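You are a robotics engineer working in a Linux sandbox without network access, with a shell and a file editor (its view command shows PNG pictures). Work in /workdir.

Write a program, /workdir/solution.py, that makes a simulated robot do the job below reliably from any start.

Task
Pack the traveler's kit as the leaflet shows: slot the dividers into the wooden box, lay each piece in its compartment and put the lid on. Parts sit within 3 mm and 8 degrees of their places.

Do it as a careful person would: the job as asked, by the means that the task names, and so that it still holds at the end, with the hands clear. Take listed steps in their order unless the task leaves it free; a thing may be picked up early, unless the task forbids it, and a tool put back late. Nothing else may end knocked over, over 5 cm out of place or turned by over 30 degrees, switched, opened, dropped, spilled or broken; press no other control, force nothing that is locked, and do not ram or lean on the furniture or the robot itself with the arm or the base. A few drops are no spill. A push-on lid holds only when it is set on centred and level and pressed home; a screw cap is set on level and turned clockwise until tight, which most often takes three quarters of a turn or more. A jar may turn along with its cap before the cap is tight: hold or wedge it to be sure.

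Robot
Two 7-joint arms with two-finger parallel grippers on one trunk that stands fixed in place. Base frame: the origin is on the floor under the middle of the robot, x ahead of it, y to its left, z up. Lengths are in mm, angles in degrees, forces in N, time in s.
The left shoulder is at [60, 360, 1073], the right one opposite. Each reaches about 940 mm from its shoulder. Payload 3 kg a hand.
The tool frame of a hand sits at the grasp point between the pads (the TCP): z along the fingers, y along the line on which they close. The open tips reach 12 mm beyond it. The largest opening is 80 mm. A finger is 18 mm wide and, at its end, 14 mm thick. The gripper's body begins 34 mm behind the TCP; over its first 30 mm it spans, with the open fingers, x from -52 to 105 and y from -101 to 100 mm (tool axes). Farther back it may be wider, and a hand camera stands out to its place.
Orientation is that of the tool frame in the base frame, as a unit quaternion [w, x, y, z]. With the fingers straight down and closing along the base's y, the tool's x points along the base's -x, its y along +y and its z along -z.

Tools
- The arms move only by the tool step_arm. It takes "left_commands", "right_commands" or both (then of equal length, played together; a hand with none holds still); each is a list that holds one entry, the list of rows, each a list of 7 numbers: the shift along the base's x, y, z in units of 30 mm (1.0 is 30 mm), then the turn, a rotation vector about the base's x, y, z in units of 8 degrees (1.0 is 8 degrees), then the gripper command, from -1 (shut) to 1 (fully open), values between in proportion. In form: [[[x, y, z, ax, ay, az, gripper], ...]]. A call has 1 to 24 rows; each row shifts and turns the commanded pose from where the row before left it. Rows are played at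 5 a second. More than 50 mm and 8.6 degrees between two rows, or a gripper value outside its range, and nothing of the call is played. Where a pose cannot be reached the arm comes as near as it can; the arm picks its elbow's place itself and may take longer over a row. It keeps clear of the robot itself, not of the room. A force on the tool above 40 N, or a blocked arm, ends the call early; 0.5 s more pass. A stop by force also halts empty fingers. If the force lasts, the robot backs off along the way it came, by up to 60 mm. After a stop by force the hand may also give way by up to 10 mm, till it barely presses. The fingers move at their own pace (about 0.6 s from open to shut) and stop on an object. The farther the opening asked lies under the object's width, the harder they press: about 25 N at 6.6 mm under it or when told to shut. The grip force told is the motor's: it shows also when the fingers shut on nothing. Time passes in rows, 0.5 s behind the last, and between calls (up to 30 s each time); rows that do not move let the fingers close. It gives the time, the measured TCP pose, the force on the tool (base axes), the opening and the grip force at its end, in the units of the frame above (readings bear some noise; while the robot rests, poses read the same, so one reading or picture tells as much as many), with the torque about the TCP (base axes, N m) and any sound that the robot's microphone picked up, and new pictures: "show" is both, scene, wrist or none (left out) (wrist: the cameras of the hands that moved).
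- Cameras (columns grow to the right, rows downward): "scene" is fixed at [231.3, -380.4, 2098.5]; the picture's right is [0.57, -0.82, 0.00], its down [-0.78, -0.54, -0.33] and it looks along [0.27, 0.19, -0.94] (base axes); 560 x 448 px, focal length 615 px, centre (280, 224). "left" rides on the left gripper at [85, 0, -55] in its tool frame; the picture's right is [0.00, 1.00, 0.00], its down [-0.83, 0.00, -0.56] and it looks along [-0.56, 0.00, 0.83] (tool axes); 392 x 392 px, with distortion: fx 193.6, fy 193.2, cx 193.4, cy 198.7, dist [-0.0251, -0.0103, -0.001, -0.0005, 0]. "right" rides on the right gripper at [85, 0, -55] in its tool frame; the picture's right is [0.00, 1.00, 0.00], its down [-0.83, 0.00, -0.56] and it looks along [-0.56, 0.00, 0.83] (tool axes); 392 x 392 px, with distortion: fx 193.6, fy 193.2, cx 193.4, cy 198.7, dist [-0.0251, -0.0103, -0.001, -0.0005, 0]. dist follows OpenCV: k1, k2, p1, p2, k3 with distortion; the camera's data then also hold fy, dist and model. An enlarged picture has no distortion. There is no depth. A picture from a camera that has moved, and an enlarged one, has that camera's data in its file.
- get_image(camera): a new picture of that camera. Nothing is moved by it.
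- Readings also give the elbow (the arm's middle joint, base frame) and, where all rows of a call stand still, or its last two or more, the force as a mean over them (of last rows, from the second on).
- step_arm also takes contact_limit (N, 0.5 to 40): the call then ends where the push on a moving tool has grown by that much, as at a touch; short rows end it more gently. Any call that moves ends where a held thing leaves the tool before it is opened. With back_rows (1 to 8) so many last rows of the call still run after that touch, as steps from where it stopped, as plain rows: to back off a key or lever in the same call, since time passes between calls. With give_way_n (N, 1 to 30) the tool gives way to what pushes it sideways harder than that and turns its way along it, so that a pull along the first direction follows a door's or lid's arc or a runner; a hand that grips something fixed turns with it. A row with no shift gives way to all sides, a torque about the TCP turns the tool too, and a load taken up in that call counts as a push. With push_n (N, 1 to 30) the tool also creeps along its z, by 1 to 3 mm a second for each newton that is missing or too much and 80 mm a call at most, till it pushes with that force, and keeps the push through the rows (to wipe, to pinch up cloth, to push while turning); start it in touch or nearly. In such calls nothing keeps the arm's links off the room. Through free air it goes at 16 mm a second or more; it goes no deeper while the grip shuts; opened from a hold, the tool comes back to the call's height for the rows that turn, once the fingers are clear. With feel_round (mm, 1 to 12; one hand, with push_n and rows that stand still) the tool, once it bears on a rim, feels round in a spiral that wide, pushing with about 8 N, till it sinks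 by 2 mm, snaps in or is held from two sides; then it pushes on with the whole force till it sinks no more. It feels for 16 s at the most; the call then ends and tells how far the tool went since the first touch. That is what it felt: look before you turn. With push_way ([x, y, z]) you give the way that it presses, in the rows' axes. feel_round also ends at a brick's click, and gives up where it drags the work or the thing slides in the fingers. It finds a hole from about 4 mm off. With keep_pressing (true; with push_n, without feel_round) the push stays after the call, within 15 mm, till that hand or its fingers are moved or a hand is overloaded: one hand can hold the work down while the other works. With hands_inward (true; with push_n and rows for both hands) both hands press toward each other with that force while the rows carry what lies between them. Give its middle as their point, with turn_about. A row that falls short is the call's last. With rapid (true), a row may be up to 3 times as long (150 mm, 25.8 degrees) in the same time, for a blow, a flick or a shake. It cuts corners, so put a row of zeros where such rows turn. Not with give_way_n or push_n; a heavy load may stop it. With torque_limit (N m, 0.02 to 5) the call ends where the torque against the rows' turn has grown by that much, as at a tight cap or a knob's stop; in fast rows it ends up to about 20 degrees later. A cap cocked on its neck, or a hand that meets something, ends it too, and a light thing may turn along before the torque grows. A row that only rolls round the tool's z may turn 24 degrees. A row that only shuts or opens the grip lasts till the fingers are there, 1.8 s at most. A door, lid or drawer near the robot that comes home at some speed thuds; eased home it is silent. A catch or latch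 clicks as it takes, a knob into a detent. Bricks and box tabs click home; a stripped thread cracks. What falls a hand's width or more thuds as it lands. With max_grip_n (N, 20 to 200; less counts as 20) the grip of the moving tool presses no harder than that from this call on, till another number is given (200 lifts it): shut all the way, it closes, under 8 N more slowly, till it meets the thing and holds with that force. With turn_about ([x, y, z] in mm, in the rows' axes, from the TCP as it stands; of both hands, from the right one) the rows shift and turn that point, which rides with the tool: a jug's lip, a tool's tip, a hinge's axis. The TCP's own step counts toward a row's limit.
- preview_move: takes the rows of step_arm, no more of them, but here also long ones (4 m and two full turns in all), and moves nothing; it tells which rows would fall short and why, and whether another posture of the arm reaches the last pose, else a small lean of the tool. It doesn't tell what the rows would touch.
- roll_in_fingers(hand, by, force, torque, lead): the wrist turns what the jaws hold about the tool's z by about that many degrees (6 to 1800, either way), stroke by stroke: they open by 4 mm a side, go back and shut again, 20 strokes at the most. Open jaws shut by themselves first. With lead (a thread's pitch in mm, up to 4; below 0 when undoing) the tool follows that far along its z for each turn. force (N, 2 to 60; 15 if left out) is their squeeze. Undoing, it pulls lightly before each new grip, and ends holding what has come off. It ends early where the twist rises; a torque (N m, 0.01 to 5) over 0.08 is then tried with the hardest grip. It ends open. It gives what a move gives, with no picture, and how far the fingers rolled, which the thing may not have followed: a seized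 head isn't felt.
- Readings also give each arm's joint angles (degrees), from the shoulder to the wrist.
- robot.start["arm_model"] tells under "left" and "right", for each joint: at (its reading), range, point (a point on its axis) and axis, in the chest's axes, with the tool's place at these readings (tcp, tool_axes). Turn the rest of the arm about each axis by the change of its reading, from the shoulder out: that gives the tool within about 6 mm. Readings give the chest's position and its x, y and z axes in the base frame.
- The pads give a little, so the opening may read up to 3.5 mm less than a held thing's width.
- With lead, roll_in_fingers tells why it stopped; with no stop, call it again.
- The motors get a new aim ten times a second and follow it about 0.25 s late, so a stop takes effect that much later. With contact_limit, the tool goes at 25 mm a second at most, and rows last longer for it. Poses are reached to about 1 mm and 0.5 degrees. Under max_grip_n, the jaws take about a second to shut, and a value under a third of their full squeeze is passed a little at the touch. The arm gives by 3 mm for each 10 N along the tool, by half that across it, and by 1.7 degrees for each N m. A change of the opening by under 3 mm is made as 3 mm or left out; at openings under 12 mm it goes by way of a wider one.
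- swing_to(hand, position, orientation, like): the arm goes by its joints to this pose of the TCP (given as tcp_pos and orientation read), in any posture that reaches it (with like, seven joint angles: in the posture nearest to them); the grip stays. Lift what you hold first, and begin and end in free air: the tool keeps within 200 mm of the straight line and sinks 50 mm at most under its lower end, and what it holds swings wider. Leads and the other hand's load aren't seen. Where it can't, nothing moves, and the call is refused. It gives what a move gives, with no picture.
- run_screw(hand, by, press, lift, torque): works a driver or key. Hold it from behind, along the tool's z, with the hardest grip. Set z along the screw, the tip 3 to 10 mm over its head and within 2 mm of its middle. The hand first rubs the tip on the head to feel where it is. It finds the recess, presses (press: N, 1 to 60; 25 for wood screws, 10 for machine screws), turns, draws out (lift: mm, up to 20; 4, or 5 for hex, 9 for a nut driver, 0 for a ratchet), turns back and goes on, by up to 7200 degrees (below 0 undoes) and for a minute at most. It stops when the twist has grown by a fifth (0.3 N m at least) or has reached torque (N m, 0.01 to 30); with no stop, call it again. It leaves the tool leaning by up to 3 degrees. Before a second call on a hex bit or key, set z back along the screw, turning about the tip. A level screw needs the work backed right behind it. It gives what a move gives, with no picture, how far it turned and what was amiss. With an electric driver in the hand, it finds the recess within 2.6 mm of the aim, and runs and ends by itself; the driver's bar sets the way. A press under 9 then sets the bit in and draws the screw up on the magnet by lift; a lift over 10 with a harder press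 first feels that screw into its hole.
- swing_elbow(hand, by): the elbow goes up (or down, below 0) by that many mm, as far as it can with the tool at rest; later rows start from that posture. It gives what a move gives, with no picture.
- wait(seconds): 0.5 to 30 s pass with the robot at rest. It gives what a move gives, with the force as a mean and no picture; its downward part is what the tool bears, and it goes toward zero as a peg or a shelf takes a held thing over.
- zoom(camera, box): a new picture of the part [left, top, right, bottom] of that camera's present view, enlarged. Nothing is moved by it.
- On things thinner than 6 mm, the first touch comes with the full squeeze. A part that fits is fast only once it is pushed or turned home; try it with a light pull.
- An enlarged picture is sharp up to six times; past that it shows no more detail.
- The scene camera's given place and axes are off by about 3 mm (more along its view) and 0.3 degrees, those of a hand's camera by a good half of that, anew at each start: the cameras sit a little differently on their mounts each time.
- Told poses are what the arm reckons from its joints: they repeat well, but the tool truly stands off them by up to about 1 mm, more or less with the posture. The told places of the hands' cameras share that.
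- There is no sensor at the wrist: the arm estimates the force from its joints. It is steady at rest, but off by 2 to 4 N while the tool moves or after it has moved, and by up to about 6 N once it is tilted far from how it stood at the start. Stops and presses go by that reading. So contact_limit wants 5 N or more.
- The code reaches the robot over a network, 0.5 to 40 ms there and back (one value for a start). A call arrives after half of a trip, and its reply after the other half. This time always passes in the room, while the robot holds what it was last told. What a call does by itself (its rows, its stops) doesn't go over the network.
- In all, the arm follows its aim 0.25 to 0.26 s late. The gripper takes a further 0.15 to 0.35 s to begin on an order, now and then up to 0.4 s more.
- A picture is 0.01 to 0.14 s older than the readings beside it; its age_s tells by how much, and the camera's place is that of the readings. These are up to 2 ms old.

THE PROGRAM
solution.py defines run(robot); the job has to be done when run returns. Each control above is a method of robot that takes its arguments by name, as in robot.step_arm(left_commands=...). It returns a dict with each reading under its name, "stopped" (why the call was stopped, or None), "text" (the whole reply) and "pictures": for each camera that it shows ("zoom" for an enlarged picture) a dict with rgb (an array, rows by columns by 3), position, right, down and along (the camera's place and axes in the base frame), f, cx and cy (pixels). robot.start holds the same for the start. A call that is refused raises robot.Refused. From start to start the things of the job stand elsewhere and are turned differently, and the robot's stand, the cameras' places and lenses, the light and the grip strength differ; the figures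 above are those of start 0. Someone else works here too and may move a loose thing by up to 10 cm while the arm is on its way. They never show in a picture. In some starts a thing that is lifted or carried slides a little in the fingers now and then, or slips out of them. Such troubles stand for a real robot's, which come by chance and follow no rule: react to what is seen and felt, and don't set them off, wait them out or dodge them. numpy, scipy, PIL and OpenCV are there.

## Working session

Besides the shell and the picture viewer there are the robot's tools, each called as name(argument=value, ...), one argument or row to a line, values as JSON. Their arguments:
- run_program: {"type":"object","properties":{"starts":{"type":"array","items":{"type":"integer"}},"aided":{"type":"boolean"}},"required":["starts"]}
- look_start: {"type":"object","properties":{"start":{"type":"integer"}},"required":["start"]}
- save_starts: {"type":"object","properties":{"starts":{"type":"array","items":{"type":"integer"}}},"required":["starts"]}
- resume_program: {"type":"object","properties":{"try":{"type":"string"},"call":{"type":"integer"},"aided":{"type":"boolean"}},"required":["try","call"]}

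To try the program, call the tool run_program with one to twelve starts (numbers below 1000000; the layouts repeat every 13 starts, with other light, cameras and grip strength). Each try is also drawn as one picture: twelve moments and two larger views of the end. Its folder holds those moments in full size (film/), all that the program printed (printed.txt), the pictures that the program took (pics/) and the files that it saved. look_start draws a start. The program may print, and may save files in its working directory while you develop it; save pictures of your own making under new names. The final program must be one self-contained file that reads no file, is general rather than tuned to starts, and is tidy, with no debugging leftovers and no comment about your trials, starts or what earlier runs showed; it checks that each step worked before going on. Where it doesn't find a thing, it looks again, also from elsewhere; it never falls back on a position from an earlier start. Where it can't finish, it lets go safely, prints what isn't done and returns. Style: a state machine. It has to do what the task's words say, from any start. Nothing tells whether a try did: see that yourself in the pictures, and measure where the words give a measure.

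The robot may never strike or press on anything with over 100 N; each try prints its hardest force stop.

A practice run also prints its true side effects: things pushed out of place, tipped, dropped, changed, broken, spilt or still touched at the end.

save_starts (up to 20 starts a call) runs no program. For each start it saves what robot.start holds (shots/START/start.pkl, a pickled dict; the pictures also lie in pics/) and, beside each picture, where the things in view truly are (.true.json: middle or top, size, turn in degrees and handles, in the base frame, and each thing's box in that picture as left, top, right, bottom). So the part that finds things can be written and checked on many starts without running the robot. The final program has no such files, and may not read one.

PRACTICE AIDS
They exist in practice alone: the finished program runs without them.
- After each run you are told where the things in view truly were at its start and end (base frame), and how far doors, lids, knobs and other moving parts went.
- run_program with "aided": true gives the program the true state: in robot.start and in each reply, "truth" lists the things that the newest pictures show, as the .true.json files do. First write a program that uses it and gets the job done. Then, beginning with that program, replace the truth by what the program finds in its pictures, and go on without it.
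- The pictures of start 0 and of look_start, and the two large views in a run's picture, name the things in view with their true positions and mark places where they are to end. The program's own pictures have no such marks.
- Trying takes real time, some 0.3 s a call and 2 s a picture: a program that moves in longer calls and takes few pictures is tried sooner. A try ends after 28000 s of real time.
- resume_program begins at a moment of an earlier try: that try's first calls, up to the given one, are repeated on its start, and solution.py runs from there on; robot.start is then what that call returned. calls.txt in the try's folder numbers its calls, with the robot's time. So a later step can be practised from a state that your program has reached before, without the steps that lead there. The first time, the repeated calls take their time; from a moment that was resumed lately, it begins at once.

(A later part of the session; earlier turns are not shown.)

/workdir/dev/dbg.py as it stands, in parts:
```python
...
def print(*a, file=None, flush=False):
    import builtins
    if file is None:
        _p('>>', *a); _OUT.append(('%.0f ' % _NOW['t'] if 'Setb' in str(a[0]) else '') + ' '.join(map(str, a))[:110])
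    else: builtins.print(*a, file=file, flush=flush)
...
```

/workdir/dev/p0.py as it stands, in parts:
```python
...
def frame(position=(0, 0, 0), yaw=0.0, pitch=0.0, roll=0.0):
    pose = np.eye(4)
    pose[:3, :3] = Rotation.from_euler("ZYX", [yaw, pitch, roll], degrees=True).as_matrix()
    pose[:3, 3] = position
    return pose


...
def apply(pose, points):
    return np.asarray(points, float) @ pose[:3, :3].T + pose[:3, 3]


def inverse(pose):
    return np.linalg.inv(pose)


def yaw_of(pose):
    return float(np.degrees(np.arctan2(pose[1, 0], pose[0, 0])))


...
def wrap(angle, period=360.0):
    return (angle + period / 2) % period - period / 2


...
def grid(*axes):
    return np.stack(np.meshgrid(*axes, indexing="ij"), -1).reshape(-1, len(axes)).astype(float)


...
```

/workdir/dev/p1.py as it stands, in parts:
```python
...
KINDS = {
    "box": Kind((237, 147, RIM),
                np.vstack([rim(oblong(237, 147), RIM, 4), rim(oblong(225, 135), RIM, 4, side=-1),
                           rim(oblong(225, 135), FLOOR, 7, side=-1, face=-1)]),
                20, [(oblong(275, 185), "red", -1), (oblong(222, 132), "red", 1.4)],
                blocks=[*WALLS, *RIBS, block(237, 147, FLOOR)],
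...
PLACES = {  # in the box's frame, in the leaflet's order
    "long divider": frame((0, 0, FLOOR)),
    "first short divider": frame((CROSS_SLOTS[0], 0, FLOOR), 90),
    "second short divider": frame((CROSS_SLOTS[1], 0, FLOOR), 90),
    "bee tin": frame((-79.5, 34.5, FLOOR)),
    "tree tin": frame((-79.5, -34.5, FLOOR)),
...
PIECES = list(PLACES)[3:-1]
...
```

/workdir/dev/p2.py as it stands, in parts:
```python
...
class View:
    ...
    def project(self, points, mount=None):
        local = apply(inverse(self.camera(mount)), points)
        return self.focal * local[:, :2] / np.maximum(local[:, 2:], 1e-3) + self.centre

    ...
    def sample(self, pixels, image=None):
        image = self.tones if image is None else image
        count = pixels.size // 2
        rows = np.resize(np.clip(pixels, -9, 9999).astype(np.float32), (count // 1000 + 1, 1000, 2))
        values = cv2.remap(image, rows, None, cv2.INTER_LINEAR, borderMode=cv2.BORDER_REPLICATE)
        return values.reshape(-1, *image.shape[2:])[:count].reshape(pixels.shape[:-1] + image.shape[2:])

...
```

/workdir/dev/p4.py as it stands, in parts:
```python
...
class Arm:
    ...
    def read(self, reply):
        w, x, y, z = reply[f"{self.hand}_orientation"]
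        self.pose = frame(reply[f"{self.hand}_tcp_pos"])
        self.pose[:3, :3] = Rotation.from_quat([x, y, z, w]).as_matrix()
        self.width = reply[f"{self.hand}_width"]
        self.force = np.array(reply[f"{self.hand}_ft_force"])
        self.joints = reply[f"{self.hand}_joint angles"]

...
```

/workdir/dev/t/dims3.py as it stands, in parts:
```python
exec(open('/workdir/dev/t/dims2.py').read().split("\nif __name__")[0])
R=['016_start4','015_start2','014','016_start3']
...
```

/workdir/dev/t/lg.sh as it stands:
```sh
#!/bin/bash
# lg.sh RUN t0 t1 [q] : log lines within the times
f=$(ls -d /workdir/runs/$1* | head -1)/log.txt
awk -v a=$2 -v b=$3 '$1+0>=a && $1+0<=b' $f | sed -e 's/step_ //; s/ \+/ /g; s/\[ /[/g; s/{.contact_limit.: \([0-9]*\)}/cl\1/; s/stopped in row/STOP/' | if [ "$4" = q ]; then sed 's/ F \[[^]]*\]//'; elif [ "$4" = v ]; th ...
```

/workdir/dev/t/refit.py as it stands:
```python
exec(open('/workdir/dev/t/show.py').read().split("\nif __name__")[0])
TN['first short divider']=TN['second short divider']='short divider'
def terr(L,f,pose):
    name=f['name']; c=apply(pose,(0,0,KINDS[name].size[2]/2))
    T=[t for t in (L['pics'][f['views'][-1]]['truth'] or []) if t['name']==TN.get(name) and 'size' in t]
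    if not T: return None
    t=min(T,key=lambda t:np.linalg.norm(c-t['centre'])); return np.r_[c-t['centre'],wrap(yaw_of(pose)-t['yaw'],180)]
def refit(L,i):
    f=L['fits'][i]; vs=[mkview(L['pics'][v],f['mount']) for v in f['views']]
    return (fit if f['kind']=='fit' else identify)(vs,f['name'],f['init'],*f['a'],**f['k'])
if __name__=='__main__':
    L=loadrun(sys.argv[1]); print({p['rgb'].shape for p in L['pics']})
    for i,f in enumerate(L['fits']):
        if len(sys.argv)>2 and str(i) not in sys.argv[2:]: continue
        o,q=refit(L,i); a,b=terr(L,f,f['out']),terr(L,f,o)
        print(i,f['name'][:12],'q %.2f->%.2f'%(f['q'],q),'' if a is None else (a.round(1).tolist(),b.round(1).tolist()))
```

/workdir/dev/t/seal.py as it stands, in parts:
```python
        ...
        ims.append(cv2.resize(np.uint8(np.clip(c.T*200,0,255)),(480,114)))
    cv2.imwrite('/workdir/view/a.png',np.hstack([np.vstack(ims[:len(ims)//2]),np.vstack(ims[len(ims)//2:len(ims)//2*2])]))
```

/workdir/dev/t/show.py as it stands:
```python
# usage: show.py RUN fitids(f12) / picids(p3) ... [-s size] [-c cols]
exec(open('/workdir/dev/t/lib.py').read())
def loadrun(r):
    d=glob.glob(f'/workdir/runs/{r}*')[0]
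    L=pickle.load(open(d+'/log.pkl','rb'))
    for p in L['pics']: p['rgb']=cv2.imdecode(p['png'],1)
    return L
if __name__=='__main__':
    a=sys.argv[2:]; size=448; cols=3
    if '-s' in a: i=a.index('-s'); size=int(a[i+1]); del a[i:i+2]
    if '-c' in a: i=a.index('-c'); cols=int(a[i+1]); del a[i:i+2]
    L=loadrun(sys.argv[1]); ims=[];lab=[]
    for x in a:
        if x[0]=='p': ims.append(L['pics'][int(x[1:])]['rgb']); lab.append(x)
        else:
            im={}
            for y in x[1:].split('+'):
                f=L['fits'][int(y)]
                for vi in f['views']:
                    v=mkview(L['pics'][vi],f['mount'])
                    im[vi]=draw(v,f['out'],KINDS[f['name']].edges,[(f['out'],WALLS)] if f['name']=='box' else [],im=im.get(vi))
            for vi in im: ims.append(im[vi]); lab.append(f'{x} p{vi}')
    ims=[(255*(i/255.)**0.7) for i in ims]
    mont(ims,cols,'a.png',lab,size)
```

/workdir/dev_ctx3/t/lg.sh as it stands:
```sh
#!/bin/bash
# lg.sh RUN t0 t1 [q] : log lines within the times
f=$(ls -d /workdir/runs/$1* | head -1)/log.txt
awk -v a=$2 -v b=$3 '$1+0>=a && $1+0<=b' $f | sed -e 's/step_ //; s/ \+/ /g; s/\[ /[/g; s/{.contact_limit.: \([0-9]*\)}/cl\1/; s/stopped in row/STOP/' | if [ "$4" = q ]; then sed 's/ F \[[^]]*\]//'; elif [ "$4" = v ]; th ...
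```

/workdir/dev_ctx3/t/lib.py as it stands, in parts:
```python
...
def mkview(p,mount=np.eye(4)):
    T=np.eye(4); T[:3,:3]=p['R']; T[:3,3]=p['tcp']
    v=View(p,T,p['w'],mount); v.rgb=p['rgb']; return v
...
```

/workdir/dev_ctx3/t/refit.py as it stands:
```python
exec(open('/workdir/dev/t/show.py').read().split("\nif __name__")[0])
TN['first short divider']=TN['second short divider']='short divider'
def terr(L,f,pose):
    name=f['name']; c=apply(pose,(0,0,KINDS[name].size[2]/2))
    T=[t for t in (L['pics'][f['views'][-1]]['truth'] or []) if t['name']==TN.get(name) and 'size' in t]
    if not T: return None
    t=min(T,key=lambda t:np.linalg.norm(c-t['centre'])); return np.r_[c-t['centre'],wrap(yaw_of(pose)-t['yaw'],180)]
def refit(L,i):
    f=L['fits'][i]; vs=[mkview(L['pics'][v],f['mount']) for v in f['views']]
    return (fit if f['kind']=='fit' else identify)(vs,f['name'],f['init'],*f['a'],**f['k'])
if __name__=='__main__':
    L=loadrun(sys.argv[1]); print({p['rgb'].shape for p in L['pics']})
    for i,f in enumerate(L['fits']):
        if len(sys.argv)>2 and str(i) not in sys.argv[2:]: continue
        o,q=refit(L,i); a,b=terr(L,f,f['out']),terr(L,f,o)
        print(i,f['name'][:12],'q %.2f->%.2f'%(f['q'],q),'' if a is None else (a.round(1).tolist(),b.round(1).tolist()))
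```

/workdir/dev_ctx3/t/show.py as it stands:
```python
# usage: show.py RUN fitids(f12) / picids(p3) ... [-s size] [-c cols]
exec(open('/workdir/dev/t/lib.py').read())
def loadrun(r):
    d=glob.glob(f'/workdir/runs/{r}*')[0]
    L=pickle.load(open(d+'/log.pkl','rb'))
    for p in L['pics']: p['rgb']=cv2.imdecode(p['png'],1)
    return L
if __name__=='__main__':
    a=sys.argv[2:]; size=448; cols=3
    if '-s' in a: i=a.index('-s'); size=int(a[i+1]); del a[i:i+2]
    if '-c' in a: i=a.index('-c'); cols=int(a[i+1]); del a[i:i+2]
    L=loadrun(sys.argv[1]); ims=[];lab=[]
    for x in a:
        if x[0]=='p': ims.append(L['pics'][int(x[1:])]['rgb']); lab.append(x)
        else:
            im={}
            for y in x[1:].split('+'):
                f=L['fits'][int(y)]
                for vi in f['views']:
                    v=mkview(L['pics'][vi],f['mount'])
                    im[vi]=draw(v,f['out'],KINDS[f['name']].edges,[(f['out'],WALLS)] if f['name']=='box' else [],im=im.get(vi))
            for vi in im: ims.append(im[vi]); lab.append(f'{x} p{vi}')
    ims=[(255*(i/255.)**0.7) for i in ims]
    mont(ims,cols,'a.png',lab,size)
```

```bash
cd /workdir && cat > dev/t/ev.py <<'E'
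# ev.py RUNPREFIX : first and last measured offsets, and the true ones (aided runs)
exec(open('/workdir/dev/t/refit.py').read().split("\nif __name__")[0])
import re
for d in sorted(glob.glob(f'/workdir/runs/{sys.argv[1]}*')):
    L=pickle.load(open(d+'/log.pkl','rb')); txt=open(d+'/log.txt').read()
    out=[]
    boxes=[f for f in L['fits'] if f['name']=='box' and f['q']>.55]
    for n in PIECES:
        offs=re.findall(r'([\d.]+)\s+off '+n+r' \[\s*(\S+)\s+(\S+)\s+\S+\s*\] (\S+)',txt)
        if not offs: continue
        s=n[:4]+' '+'>'.join('%.1f,%.1f'%(float(o[1]),float(o[2])) for o in ([offs[0],offs[-1]] if len(offs)>1 else offs))
        t1=float(offs[-1][0]); P=[p for p in L['pics'] if abs(p['t']-t1)<.06 and p['truth']]
        if P:
            T={t['name']:t for p in P for t in p['truth'] if 'size' in t}
            b=[f for f in boxes if abs(L['pics'][f['views'][0]]['t']-t1)<.06]
            if TN[n] in T and 'keepsake box' in T and b:
                B=frame((*T['keepsake box']['centre'][:2],740),yaw_of(b[-1]['out']))
                o=apply(inverse(B@PLACES[n]),T[TN[n]]['centre'])
                s+=' T%.1f,%.1f'%(o[0],o[1])+('' if 'tape' in n else '/%d'%wrap(T[TN[n]]['yaw']-yaw_of(B)))
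        out.append(s)
    print(d[-10:],' | '.join(out))
E
python3 dev/t/ev.py 018; python3 dev/t/ev.py 016_start4; W=150 dev/t/lg.sh 018_start9 468 484 | tail -8;  W=150 dev/t/lg.sh 018_start1 545 550 | tail -6; W=150 dev/t/lg.sh 018_start1 550 640 v | grep -i "key\|STATE"
```

```text
018_start1 bee  -0.9,1.3>-0.9,0.8 T-0.8,-0.2/0 | tree -0.5,-0.5>-0.6,-0.8 T0.6,-2.6/0 | teal -0.8,0.3 T-0.6,-0.0 | stam 0.0,0.9>-0.1,0.3 T0.7,-0.9/1 | pink -1.4,0.2>-1.8,0.6 T-1.8,-0.6/0 | mani 1.8,0.9>0.6,0.6 T0.5,0.1/0 | red  -1.2,-0.0>-1.2,-0.1 T-1.0,-0.8 | key -0.8,0.4 T1.4,0.4/1
018_start9 bee  2.0,-0.0>0.9,-0.6 T0.3,0.0/0 | tree 1.3,0.0>1.1,-0.5 T0.3,-0.6/0 | teal -0.2,-0.5 T-0.5,0.0 | stam -0.8,-0.9>-1.1,-0.9 T-1.1,-0.3/0 | pink -0.6,-0.5>-0.8,-0.7 T-2.0,0.1/0 | mani -0.4,-0.4>-0.5,-1.5 T-1.2,-1.7/0 | red  0.7,0.8>0.8,1.1 T0.1,1.2 | key 0.0,0.1 T0.8,2.0/0
016_start4 bee  -1.0,0.6>-0.7,0.1 T0.3,-0.1/0 | tree 0.8,0.7>1.1,0.9 T1.7,-0.1/-4 | teal 0.2,0.2 T0.9,-0.7 | stam 0.4,0.5>0.5,0.2 T0.7,-0.6/0 | pink 1.5,0.4>1.5,0.0 T1.7,-1.0/0 | mani -0.7,0.4>-0.5,0.3 T0.3,-1.0/0 | red  -0.7,-0.6>-0.1,-0.7 T0.2,-1.6 | key -0.2,1.8 T2.8,0.0/0
 476.8 #356 swing r n0 [809.6, -352.1, 912.8] yaw -69.9 lean 30.2 w 14.1 F [0.3, 1.4, -1.6] 
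 478.6 #357 r n6 [912.2, -485.9, 913.1] yaw -69.8 lean 30.0 w 14.1 F [-2.4, 2.5, 0.3] 
 480.1 #358 r n4 [913.1, -485.9, 788.9] yaw -69.8 lean 30.2 w 14.1 F [0.3, 1.8, 0.5] 
 482.2 #359 r n8 [912.7, -486.0, 770.3] yaw -69.9 lean 30.0 w 14.1 F [-0.7, 3.9, 0.1] cl5 
 482.2 SETBACK the fingertips did not meet the manila tags
 482.2 >> Setback: the fingertips did not meet the manila tags.
 482.2 STATE recover manila tags
 482.9 #360 r n1 [912.7, -485.9, 770.2] yaw -69.9 lean 30.0 w 14.1 F [-0.8, 3.8, 0.5] 
 549.2 ident97 key v[89] q0.65 [670.2 -239.2 749. ] -73.0/0.0 moved [-1.4 -1.1 -2. ] 179.8 err [-0.8 0.8 -1.5] -0.0 tilt 0
 549.2 STATE plan_packing key
 549.2 STATE plan_clearing key
 549.2 SETBACK no way to the key was found
 549.2 >> Setback: no way to the key was found.
 549.2 STATE recover key
 550.9 STATE survey key
 562.0 fit101 key rest v[90, 91, 92] q0.80 [668.9 -238.4 740. ] 107.2/0.0 moved [1.1 -1.4 0. ] -5.3 err [-1.1 0.6 0.5] -179.8 tilt 0
 562.0 STATE choose key
 570.2 ident102 key v[93] q0.66 [670. -239.4 749.6] -72.9/0.0 moved [-1.3 -0.7 -1.4] 179.9 err [-1. 0.6 -0.9] 0.1 tilt 0
 570.2 STATE plan_packing key
 570.2 STATE plan_clearing key
 570.2 STATE fetch key
 575.8 fit103 key v[94] q0.66 [669.4 -239.9 749.6] -73.1/0.0 moved [0.3 -0.7 0. ] -0.1 err [-1.6 0.1 -0.9] -0.1 tilt 0
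 581.3 STATE stage key
 589.4 STATE choose key
 596.6 ident104 key v[95] q0.67 [720.5 -389.3 738.3] -85.5/0.0 moved [-1.5 0.5 -1.7] 0.4 err [-1.5 1.7 -1.2] -0.5 tilt 0
 596.6 STATE plan_packing key
 596.6 STATE fetch key
 605.5 fit105 key v[96] q0.60 [719.6 -388.2 738.3] -86.0/0.0 moved [-1.1 -0.8 0. ] -0.4 err [-2.4 2.8 -1.2] -1.0 tilt 0
 609.6 held106 key v[97] q0.80 [718.6 -386.8 739.5] -86.2/1.6 moved [-1.5 -0.2 1.1] -0.2 err [-2.4 4.1 -0. ] -0.2 tilt 0
 611.0 STATE lay key
 615.8 held107 key v[98] q0.60 [761.3 -247.6 817. ] -57.2/6.3 moved [0.3 0.2 2.8] -0.3 err [-3.6 2.2 2.5] -1.2 tilt 0
 622.5 STATE choose key
 622.5 STATE verify key
 630.1 fit110 key v[101] q0.59 [761.5 -247.2 760.1] -56.1/0.0 moved [-0.8 0.4 0. ] 0.9 err [-2.5 1.8 0.6] -0.1 tilt 0
 630.1 off key [-0.8 0.4 0. ] 0.9 lean 0.0
 630.1 STATE choose key
 630.1 STATE verify key
 631.6 STATE choose red tape
 631.6 STATE verify red tape
 633.1 STATE choose manila tags
 633.1 STATE verify manila tags
 634.0 STATE choose pink tickets
 634.0 STATE verify pink tickets
 635.4 STATE choose stamp box
 635.4 STATE verify stamp box
 636.7 STATE choose tree tin
 636.7 STATE verify tree tin
 637.9 STATE choose bee tin
 637.9 STATE plan_packing lid
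```

```bash
cd /workdir && python3 - <<'E'
exec(open('/workdir/dev/t/dims2.py').read().split("\nif __name__")[0])
# rectified top views of the key in its true frame
ims=[]
for r,ids in (('018_start1',(97,104,105,110)),('018_start9',None),('016_start4',None)):
    L=loadrun(r)
    for i,f in enumerate(L['fits']):
        if f['name']=='key' and f['kind']!='held' and (ids is None or i in ids):
            p=L['pics'][f['views'][0]]; v=mkview(p,f['mount']); t=[t for t in p['truth'] if t['name']==TN['key']][0]
            P=frame([*f['out'][:2,3],t['centre'][2]-2.5],yaw_of(f['out']))
            if len(ims)==0: print(t)
            g=grid(np.arange(13,-13,-.125),np.arange(-45,45,.125),[2.5])[:,[1,0,2]]
            im=v.sample(v.project(apply(P,g)),p['rgb']).reshape(208,720,3).copy()
            for e in KINDS['key'].edges: cv2.circle(im,(int((e[0]+45)*8),int((13-e[1])*8)),1,(0,255,0),-1)
            o=apply(inverse(P),t['centre']); cv2.drawMarker(im,(int((o[0]+45)*8),int((13-o[1])*8)),(255,0,0))
            cv2.putText(im,f"{r[-1]}:{i} z{t['foot_top_z']}",(5,15),0,.5,(255,255,0)); ims.append(im)
ims=ims[:8]
cv2.imwrite('/workdir/view/a.png',np.hstack([np.vstack(ims[:4]),np.vstack(ims[4:8])])[...,::-1])
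E
```

```text
{'name': 'little brass key', 'centre': [671.0, -240.0, 753.0], 'size': [78.0, 20.0, 6.0], 'yaw': -73.0, 'tilt': 0, 'foot_top_z': [751.0, 756.0]}
```

View /workdir/view/a.png

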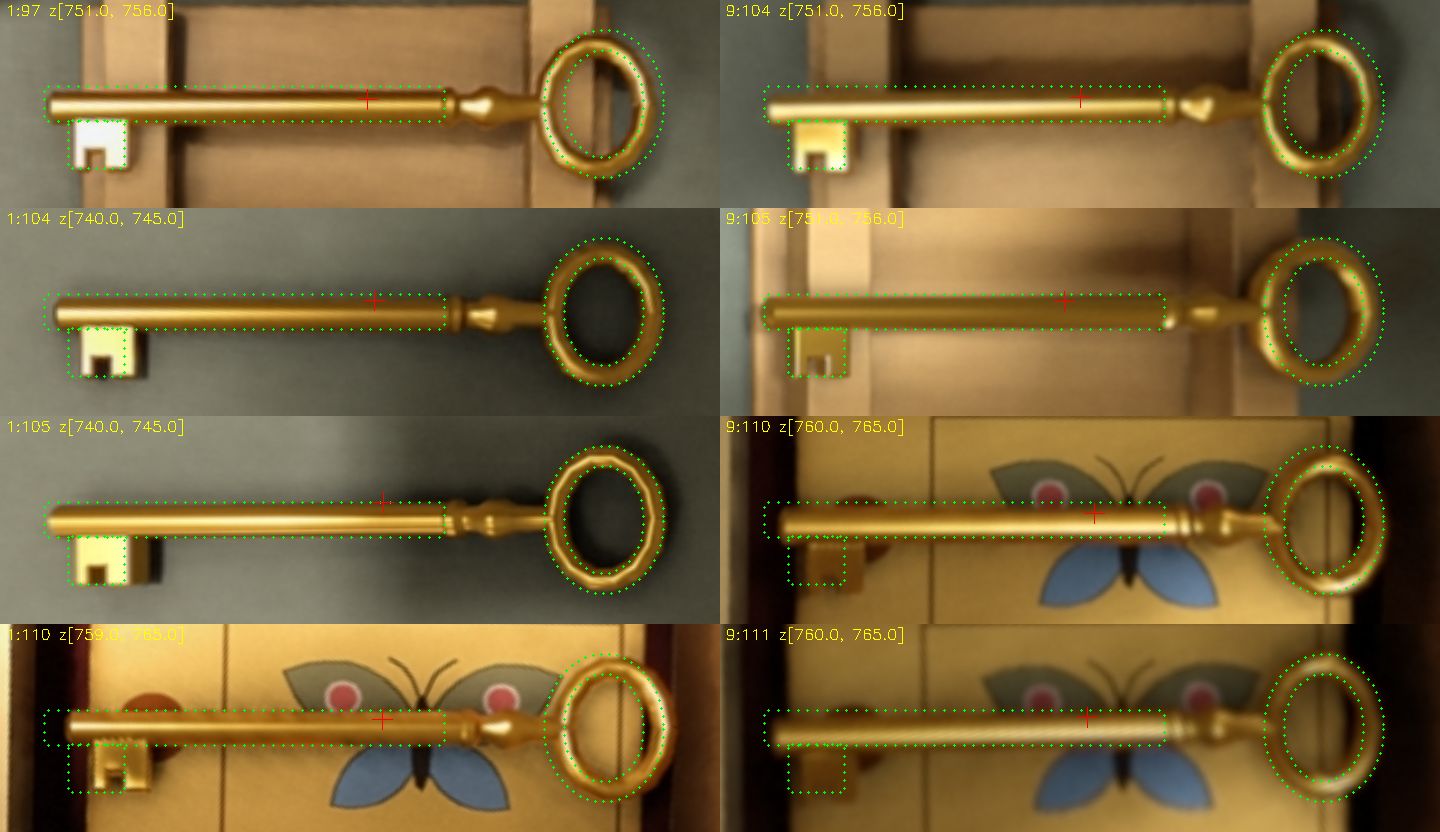

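```bash
cd /workdir && ls dev dev/t runs | head -120 && wc -l dev/p*.py && cat dev/build.sh && cat dev/p0.py dev/p1.py
```

```text
dev:
build.sh
d2.pkl
d3.pkl
d4.pkl
dbg.py
e1.py
e2.py
e3.py
e4.py
e5.py
e6.py
layouts.py
mont.py
p0.py
p1.py
p2.py
p3.py
p4.py
p5.py
p5_old.txt
t
x0.py
x1.py
x2.py

dev/t:
box.py
col.py
dims.py
dims2.py
dims3.py
ed.py
ev.py
lg.sh
lib.py
plan.py
pv.py
q.py
refit.py
seal.py
seal2.py
shapes.py
shapes2.py
show.py
surv.py
wid.py
wr.py

runs:
002_start2
003_start2
004_start2
005_start2
006_start2
007_start3
008_start0
008_start1
008_start10
008_start11
008_start2
008_start3
008_start4
008_start5
008_start6
008_start7
008_start8
008_start9
009_start0
010_start0
011_start0
012_start0
013_start0
014_start0
015_start2
015_start3
015_start4
016_start1
016_start3
016_start4
016_start9
017_start1
017_start3
017_start8
017_start9
018_start1
018_start9
   90 dev/p0.py
  160 dev/p1.py
  340 dev/p2.py
  402 dev/p3.py
  156 dev/p4.py
  582 dev/p5.py
 1730 total
#!/bin/bash
# usage: build.sh [final | dbg [experiment.py]]
cd /workdir/dev
if [ "$1" = final ]; then cat p[0-9].py > ../solution.py; else cat p[0-9].py dbg.py $2 > ../solution.py; fi
python3 -c "import ast;ast.parse(open('/workdir/solution.py').read())" && wc -l ../solution.py
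"""Packs the traveler's kit: dividers into the box, each piece into its compartment, lid on.

Lengths are in mm and angles in degrees. A pose is a 4 x 4 matrix in the base frame; a thing's
own frame lies in the middle of its underside, with x along its length.
"""
import copy
import itertools
from collections import Counter
from dataclasses import dataclass

import cv2
import numpy as np
from scipy.spatial.transform import Rotation

TABLE = 740.0
UP = np.array([0.0, 0.0, 1.0])


# --------------------------------------------------------------------------------- geometry

def frame(position=(0, 0, 0), yaw=0.0, pitch=0.0, roll=0.0):
    pose = np.eye(4)
    pose[:3, :3] = Rotation.from_euler("ZYX", [yaw, pitch, roll], degrees=True).as_matrix()
    pose[:3, 3] = position
    return pose


def shifted(pose, by):
    """The pose moved along the base's axes."""
    pose = pose.copy()
    pose[:3, 3] += by
    return pose


def apply(pose, points):
    return np.asarray(points, float) @ pose[:3, :3].T + pose[:3, 3]


def inverse(pose):
    return np.linalg.inv(pose)


def yaw_of(pose):
    return float(np.degrees(np.arctan2(pose[1, 0], pose[0, 0])))


def lean_of(pose):
    return float(np.degrees(np.arccos(np.clip(abs(pose[2, 2]), 0, 1))))


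def wrap(angle, period=360.0):
    return (angle + period / 2) % period - period / 2


def heading(angle):
    angle = np.radians(angle)
    return np.stack([np.cos(angle), np.sin(angle), 0 * angle], -1)


def rotation_vector(matrix):
    return Rotation.from_matrix(matrix).as_rotvec(degrees=True)


def rotation_matrix(vector):
    return Rotation.from_rotvec(vector, degrees=True).as_matrix()


def unit(vectors):
    return vectors / np.maximum(np.linalg.norm(vectors, axis=-1, keepdims=True), 1e-9)


def grid(*axes):
    return np.stack(np.meshgrid(*axes, indexing="ij"), -1).reshape(-1, len(axes)).astype(float)


def span(low, high, step):
    return np.linspace(low, high, int(np.ceil(abs(high - low) / step)) + 1)


def oblong(length, width, x=0.0, y=0.0):
    return np.array([[-1, -1], [1, -1], [1, 1], [-1, 1]]) * [length / 2, width / 2] + [x, y]


def disc(diameter, x=0.0, y=0.0):
    return heading(np.arange(0, 360, 7.5))[:, :2] * diameter / 2 + [x, y]


def at_height(outline, z):
    return np.column_stack([outline, np.full(len(outline), float(z))])


# ------------------------------------------------------------------------------- the things

def rim(outline, z, step, side=1, face=1):
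    """Edge points round an outline, as rows of point, tangent and the normals of the two faces there.

    side is 1 for an outer wall and -1 for an inner one; face is 1 for a top edge and -1 for a foot.
    """
    legs = np.roll(outline, -1, axis=0) - outline
    ends = np.concatenate([[0], np.cumsum(np.linalg.norm(legs, axis=1))])
    if len(outline) == 4:
        way = np.concatenate([np.linspace(a, b, 2 * max(int((b - a) / step), 4) + 1)[1::2]
                              for a, b in zip(ends, ends[1:])])
    else:
        way = np.arange(step / 2, ends[-1], step)
    leg = np.searchsorted(ends, way) - 1
    tangents = unit(legs[leg])
    points = outline[leg] + tangents * (way - ends[leg])[:, None]
    return np.hstack([at_height(points, z), at_height(tangents, 0),
                      at_height(side * tangents[:, ::-1] * [1, -1], 0), at_height(0 * points, face)])


def prism(outline, height, step):
    """The edges of a body that stands on this outline."""
    edges = [rim(outline, height, step), rim(outline, 0, 2 * step, face=-1)]
    if len(outline) == 4:
        edges += [[[x, y, z, *UP, np.sign(x), 0, 0, 0, np.sign(y), 0]]
                  for x, y in outline for z in np.linspace(2, height - 2, 6)]
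    return np.vstack(edges)


def block(length, width, top, x=0.0, y=0.0, bottom=0.0):
    return x, y, length, width, bottom, top


@dataclass
class Kind:
    """What a thing looks like.

    patches: (outline, colour, weight) in the plane at the height face; each is painted over those before.
    turn: the turn after which the patches repeat, 0 for a round thing.
    marks: lines of points across a detail that tells one end from the other.
    """
    size: tuple
    edges: np.ndarray
    face: float
    patches: list
    turn: float = 180.0
    round: bool = False
    blocks: list = None
    marks: list = ()

    def __post_init__(self):
        self.blocks = self.blocks or [block(*self.size)]

    def outline(self, margin=0.0):
        length, width = self.size[0] + 2 * margin, self.size[1] + 2 * margin
        return disc(length) if self.round else oblong(length, width)


def flat_piece(size, colour, edges=(), patches=(), marks=()):
    outline = oblong(*size[:2])
    return Kind(size, np.vstack([prism(outline, size[2], 1.5), *edges]), size[2],
                [(oblong(size[0] + 18, size[1] + 18), colour, -1), (outline, colour, 1), *patches], marks=marks)


def tape(colour):
    edges = np.vstack([prism(disc(35.2), 15, 1.2), rim(disc(25), 15, 1.2, side=-1)])
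    patches = [(disc(52), colour, -1), (disc(35), colour, 1.2), (disc(22), colour, -0.4)]
    return Kind((35, 35, 15), edges, 15, patches, turn=0, round=True)


SEAL = np.interp(np.arange(360), np.arange(0, 360, 6), [  # a wax seal's radius, degree by degree
    174, 174, 173, 170, 168, 166, 165, 164, 164, 164, 164, 164, 163, 162, 161, 161, 161, 162, 163, 166,
    168, 170, 171, 171, 169, 167, 163, 160, 157, 155, 156, 162, 170, 177, 179, 174, 169, 166, 164, 164,
    164, 164, 165, 166, 167, 168, 167, 167, 165, 163, 160, 158, 157, 157, 158, 161, 164, 168, 171, 173], period=360) / 10


def tin(colour):
    seal = heading(np.arange(0, 360, 6))[:, :2] * SEAL[::6, None]
    edges = np.vstack([prism(disc(40), 12.8, 1.5), rim(seal, 13.7, 0.8)])
    return Kind((40, 40, 16), edges, 14, [(disc(50), colour, -1.3), (disc(32), colour, 1)], turn=0, round=True)


def divider(length, notches=()):
    patches = [(oblong(length + 14, 20), "wood", -1), (oblong(length, 5), "wood", 1)]
    return Kind((length, 3, 22), prism(oblong(length, 3), 22, 2), 22, patches,
                marks=[grid(span(x - 5, x + 5, 0.4), [0], [22]) for x in notches])


def key():
    bow = disc(1) * [15, 18.5] + [30.5, 0]
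    hole = disc(1) * [10, 13.5] + [30.5, 0]
    edges = np.vstack([rim(oblong(50, 4.3, -14.5), 2.5, 1.2), rim(bow, 2.5, 1), rim(hole, 2.5, 1, side=-1),
                       rim(oblong(7, 6, -33, -5.1), 3, 1)])
    patches = [(oblong(92, 30), "wood", -1), (oblong(78, 5), "wood", 1), (bow, "wood", 1), (hole, "wood", -1)]
    return Kind((78, 20, 5), edges, 2.5, patches, turn=360,
                blocks=[block(78, 5, 5), block(16, 19, 4, 30.5), block(8, 7, 4, -33, -5)])


FLOOR, RIB_TOP, RIM, LIP = 5.0, 26.0, 40.0, 6.0
CROSS_SLOTS = (-45.0, 24.0)
WALLS = [block(237, 6, RIM, 0, 70.5), block(237, 6, RIM, 0, -70.5),
         block(6, 147, RIM, 115.5), block(6, 147, RIM, -115.5)]
RIBS = [block(12, 5, RIB_TOP, x, y) for x in CROSS_SLOTS for y in (-65, 65)]
RIBS += [block(5, 12, RIB_TOP, x) for x in (-110, 110)]
KNOB, KNOB_TOP = 22.0, 32.0

KINDS = {
    "box": Kind((237, 147, RIM),
                np.vstack([rim(oblong(237, 147), RIM, 4), rim(oblong(225, 135), RIM, 4, side=-1),
                           rim(oblong(225, 135), FLOOR, 7, side=-1, face=-1)]),
                20, [(oblong(275, 185), "red", -1), (oblong(222, 132), "red", 1.4)],
                blocks=[*WALLS, *RIBS, block(237, 147, FLOOR)],
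                marks=[grid(span(x - 8, x + 8, 0.5), [y], [RIB_TOP]) for x in CROSS_SLOTS for y in (-64.5, 64.5)]),
    "lid": Kind((237, 147, 11), np.vstack([rim(oblong(237, 147), 11, 4), rim(oblong(214, 124), 11, 4)]),
                11, [(oblong(262, 172), "wood", -0.5), (oblong(237, 147), "wood", 1), (oblong(214, 124), "wood", -0.5),
                     (oblong(214, 124), "white", 0.5)],
                blocks=[block(237, 147, 11), block(KNOB, KNOB, KNOB_TOP)]),
    "divider rest": Kind((110, 100, 12),
                         np.vstack([rim(oblong(110, 100), 4, 3), rim(oblong(12, 100, -40), 12, 3),
                                    rim(oblong(12, 100, 40), 12, 3)]),
                         8, [(oblong(140, 130), "wood", -1), (oblong(110, 100), "wood", 1.2)],
                         blocks=[block(110, 100, 4), block(12, 100, 12, -40), block(12, 100, 12, 40)]),
    "key rest": Kind((70, 32, 11),
                     np.vstack([rim(oblong(70, 32), 3, 2), rim(oblong(8, 31, -27), 11, 2), rim(oblong(8, 31, 27), 11, 2)]),
                     7, [(oblong(92, 52), "wood", -1), (oblong(70, 32), "wood", 1)],
                     blocks=[block(70, 32, 3), block(8, 32, 11, -27), block(8, 32, 11, 27)]),
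    "long divider": divider(224, CROSS_SLOTS),
    "first short divider": divider(134),
    "second short divider": divider(134),
    "bee tin": tin("wood"),
    "tree tin": tin("green"),
    "teal tape": tape("teal"),
    "stamp box": flat_piece((46.3, 33.2, 15.6), "blue", [rim(oblong(19.1, 25.4, x), 16, 2) for x in (-10.7, 10.7)],
                            [(oblong(39, 24), "blue", -0.3)]),
    "pink tickets": flat_piece((63.8, 31.6, 15.5), "pink", marks=[grid([x], span(-8, 8, 0.4), [16]) for x in (-24, -23)]),
    "manila tags": flat_piece((70, 35, 14.7), "yellow", marks=[grid([-27], span(-7, 7, 0.4), [15])]),
    "red tape": tape("red"),
    "key": key(),
}

PLACES = {  # in the box's frame, in the leaflet's order
    "long divider": frame((0, 0, FLOOR)),
    "first short divider": frame((CROSS_SLOTS[0], 0, FLOOR), 90),
    "second short divider": frame((CROSS_SLOTS[1], 0, FLOOR), 90),
    "bee tin": frame((-79.5, 34.5, FLOOR)),
    "tree tin": frame((-79.5, -34.5, FLOOR)),
    "teal tape": frame((-10.5, 34.5, FLOOR)),
    "stamp box": frame((-10.5, -34.5, FLOOR)),
    "pink tickets": frame((69, 34.5, FLOOR)),
    "manila tags": frame((69, -34.5, FLOOR)),
    "red tape": frame((-10.5, 34.5, FLOOR + 15)),
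    "key": frame((69.5, -34.5, FLOOR + 15)),
    "lid": frame((0, 0, RIM - LIP)),
}
DIVIDERS = list(PLACES)[:3]
PIECES = list(PLACES)[3:-1]
LIES_ON = {"red tape": "teal tape", "key": "manila tags"}
```

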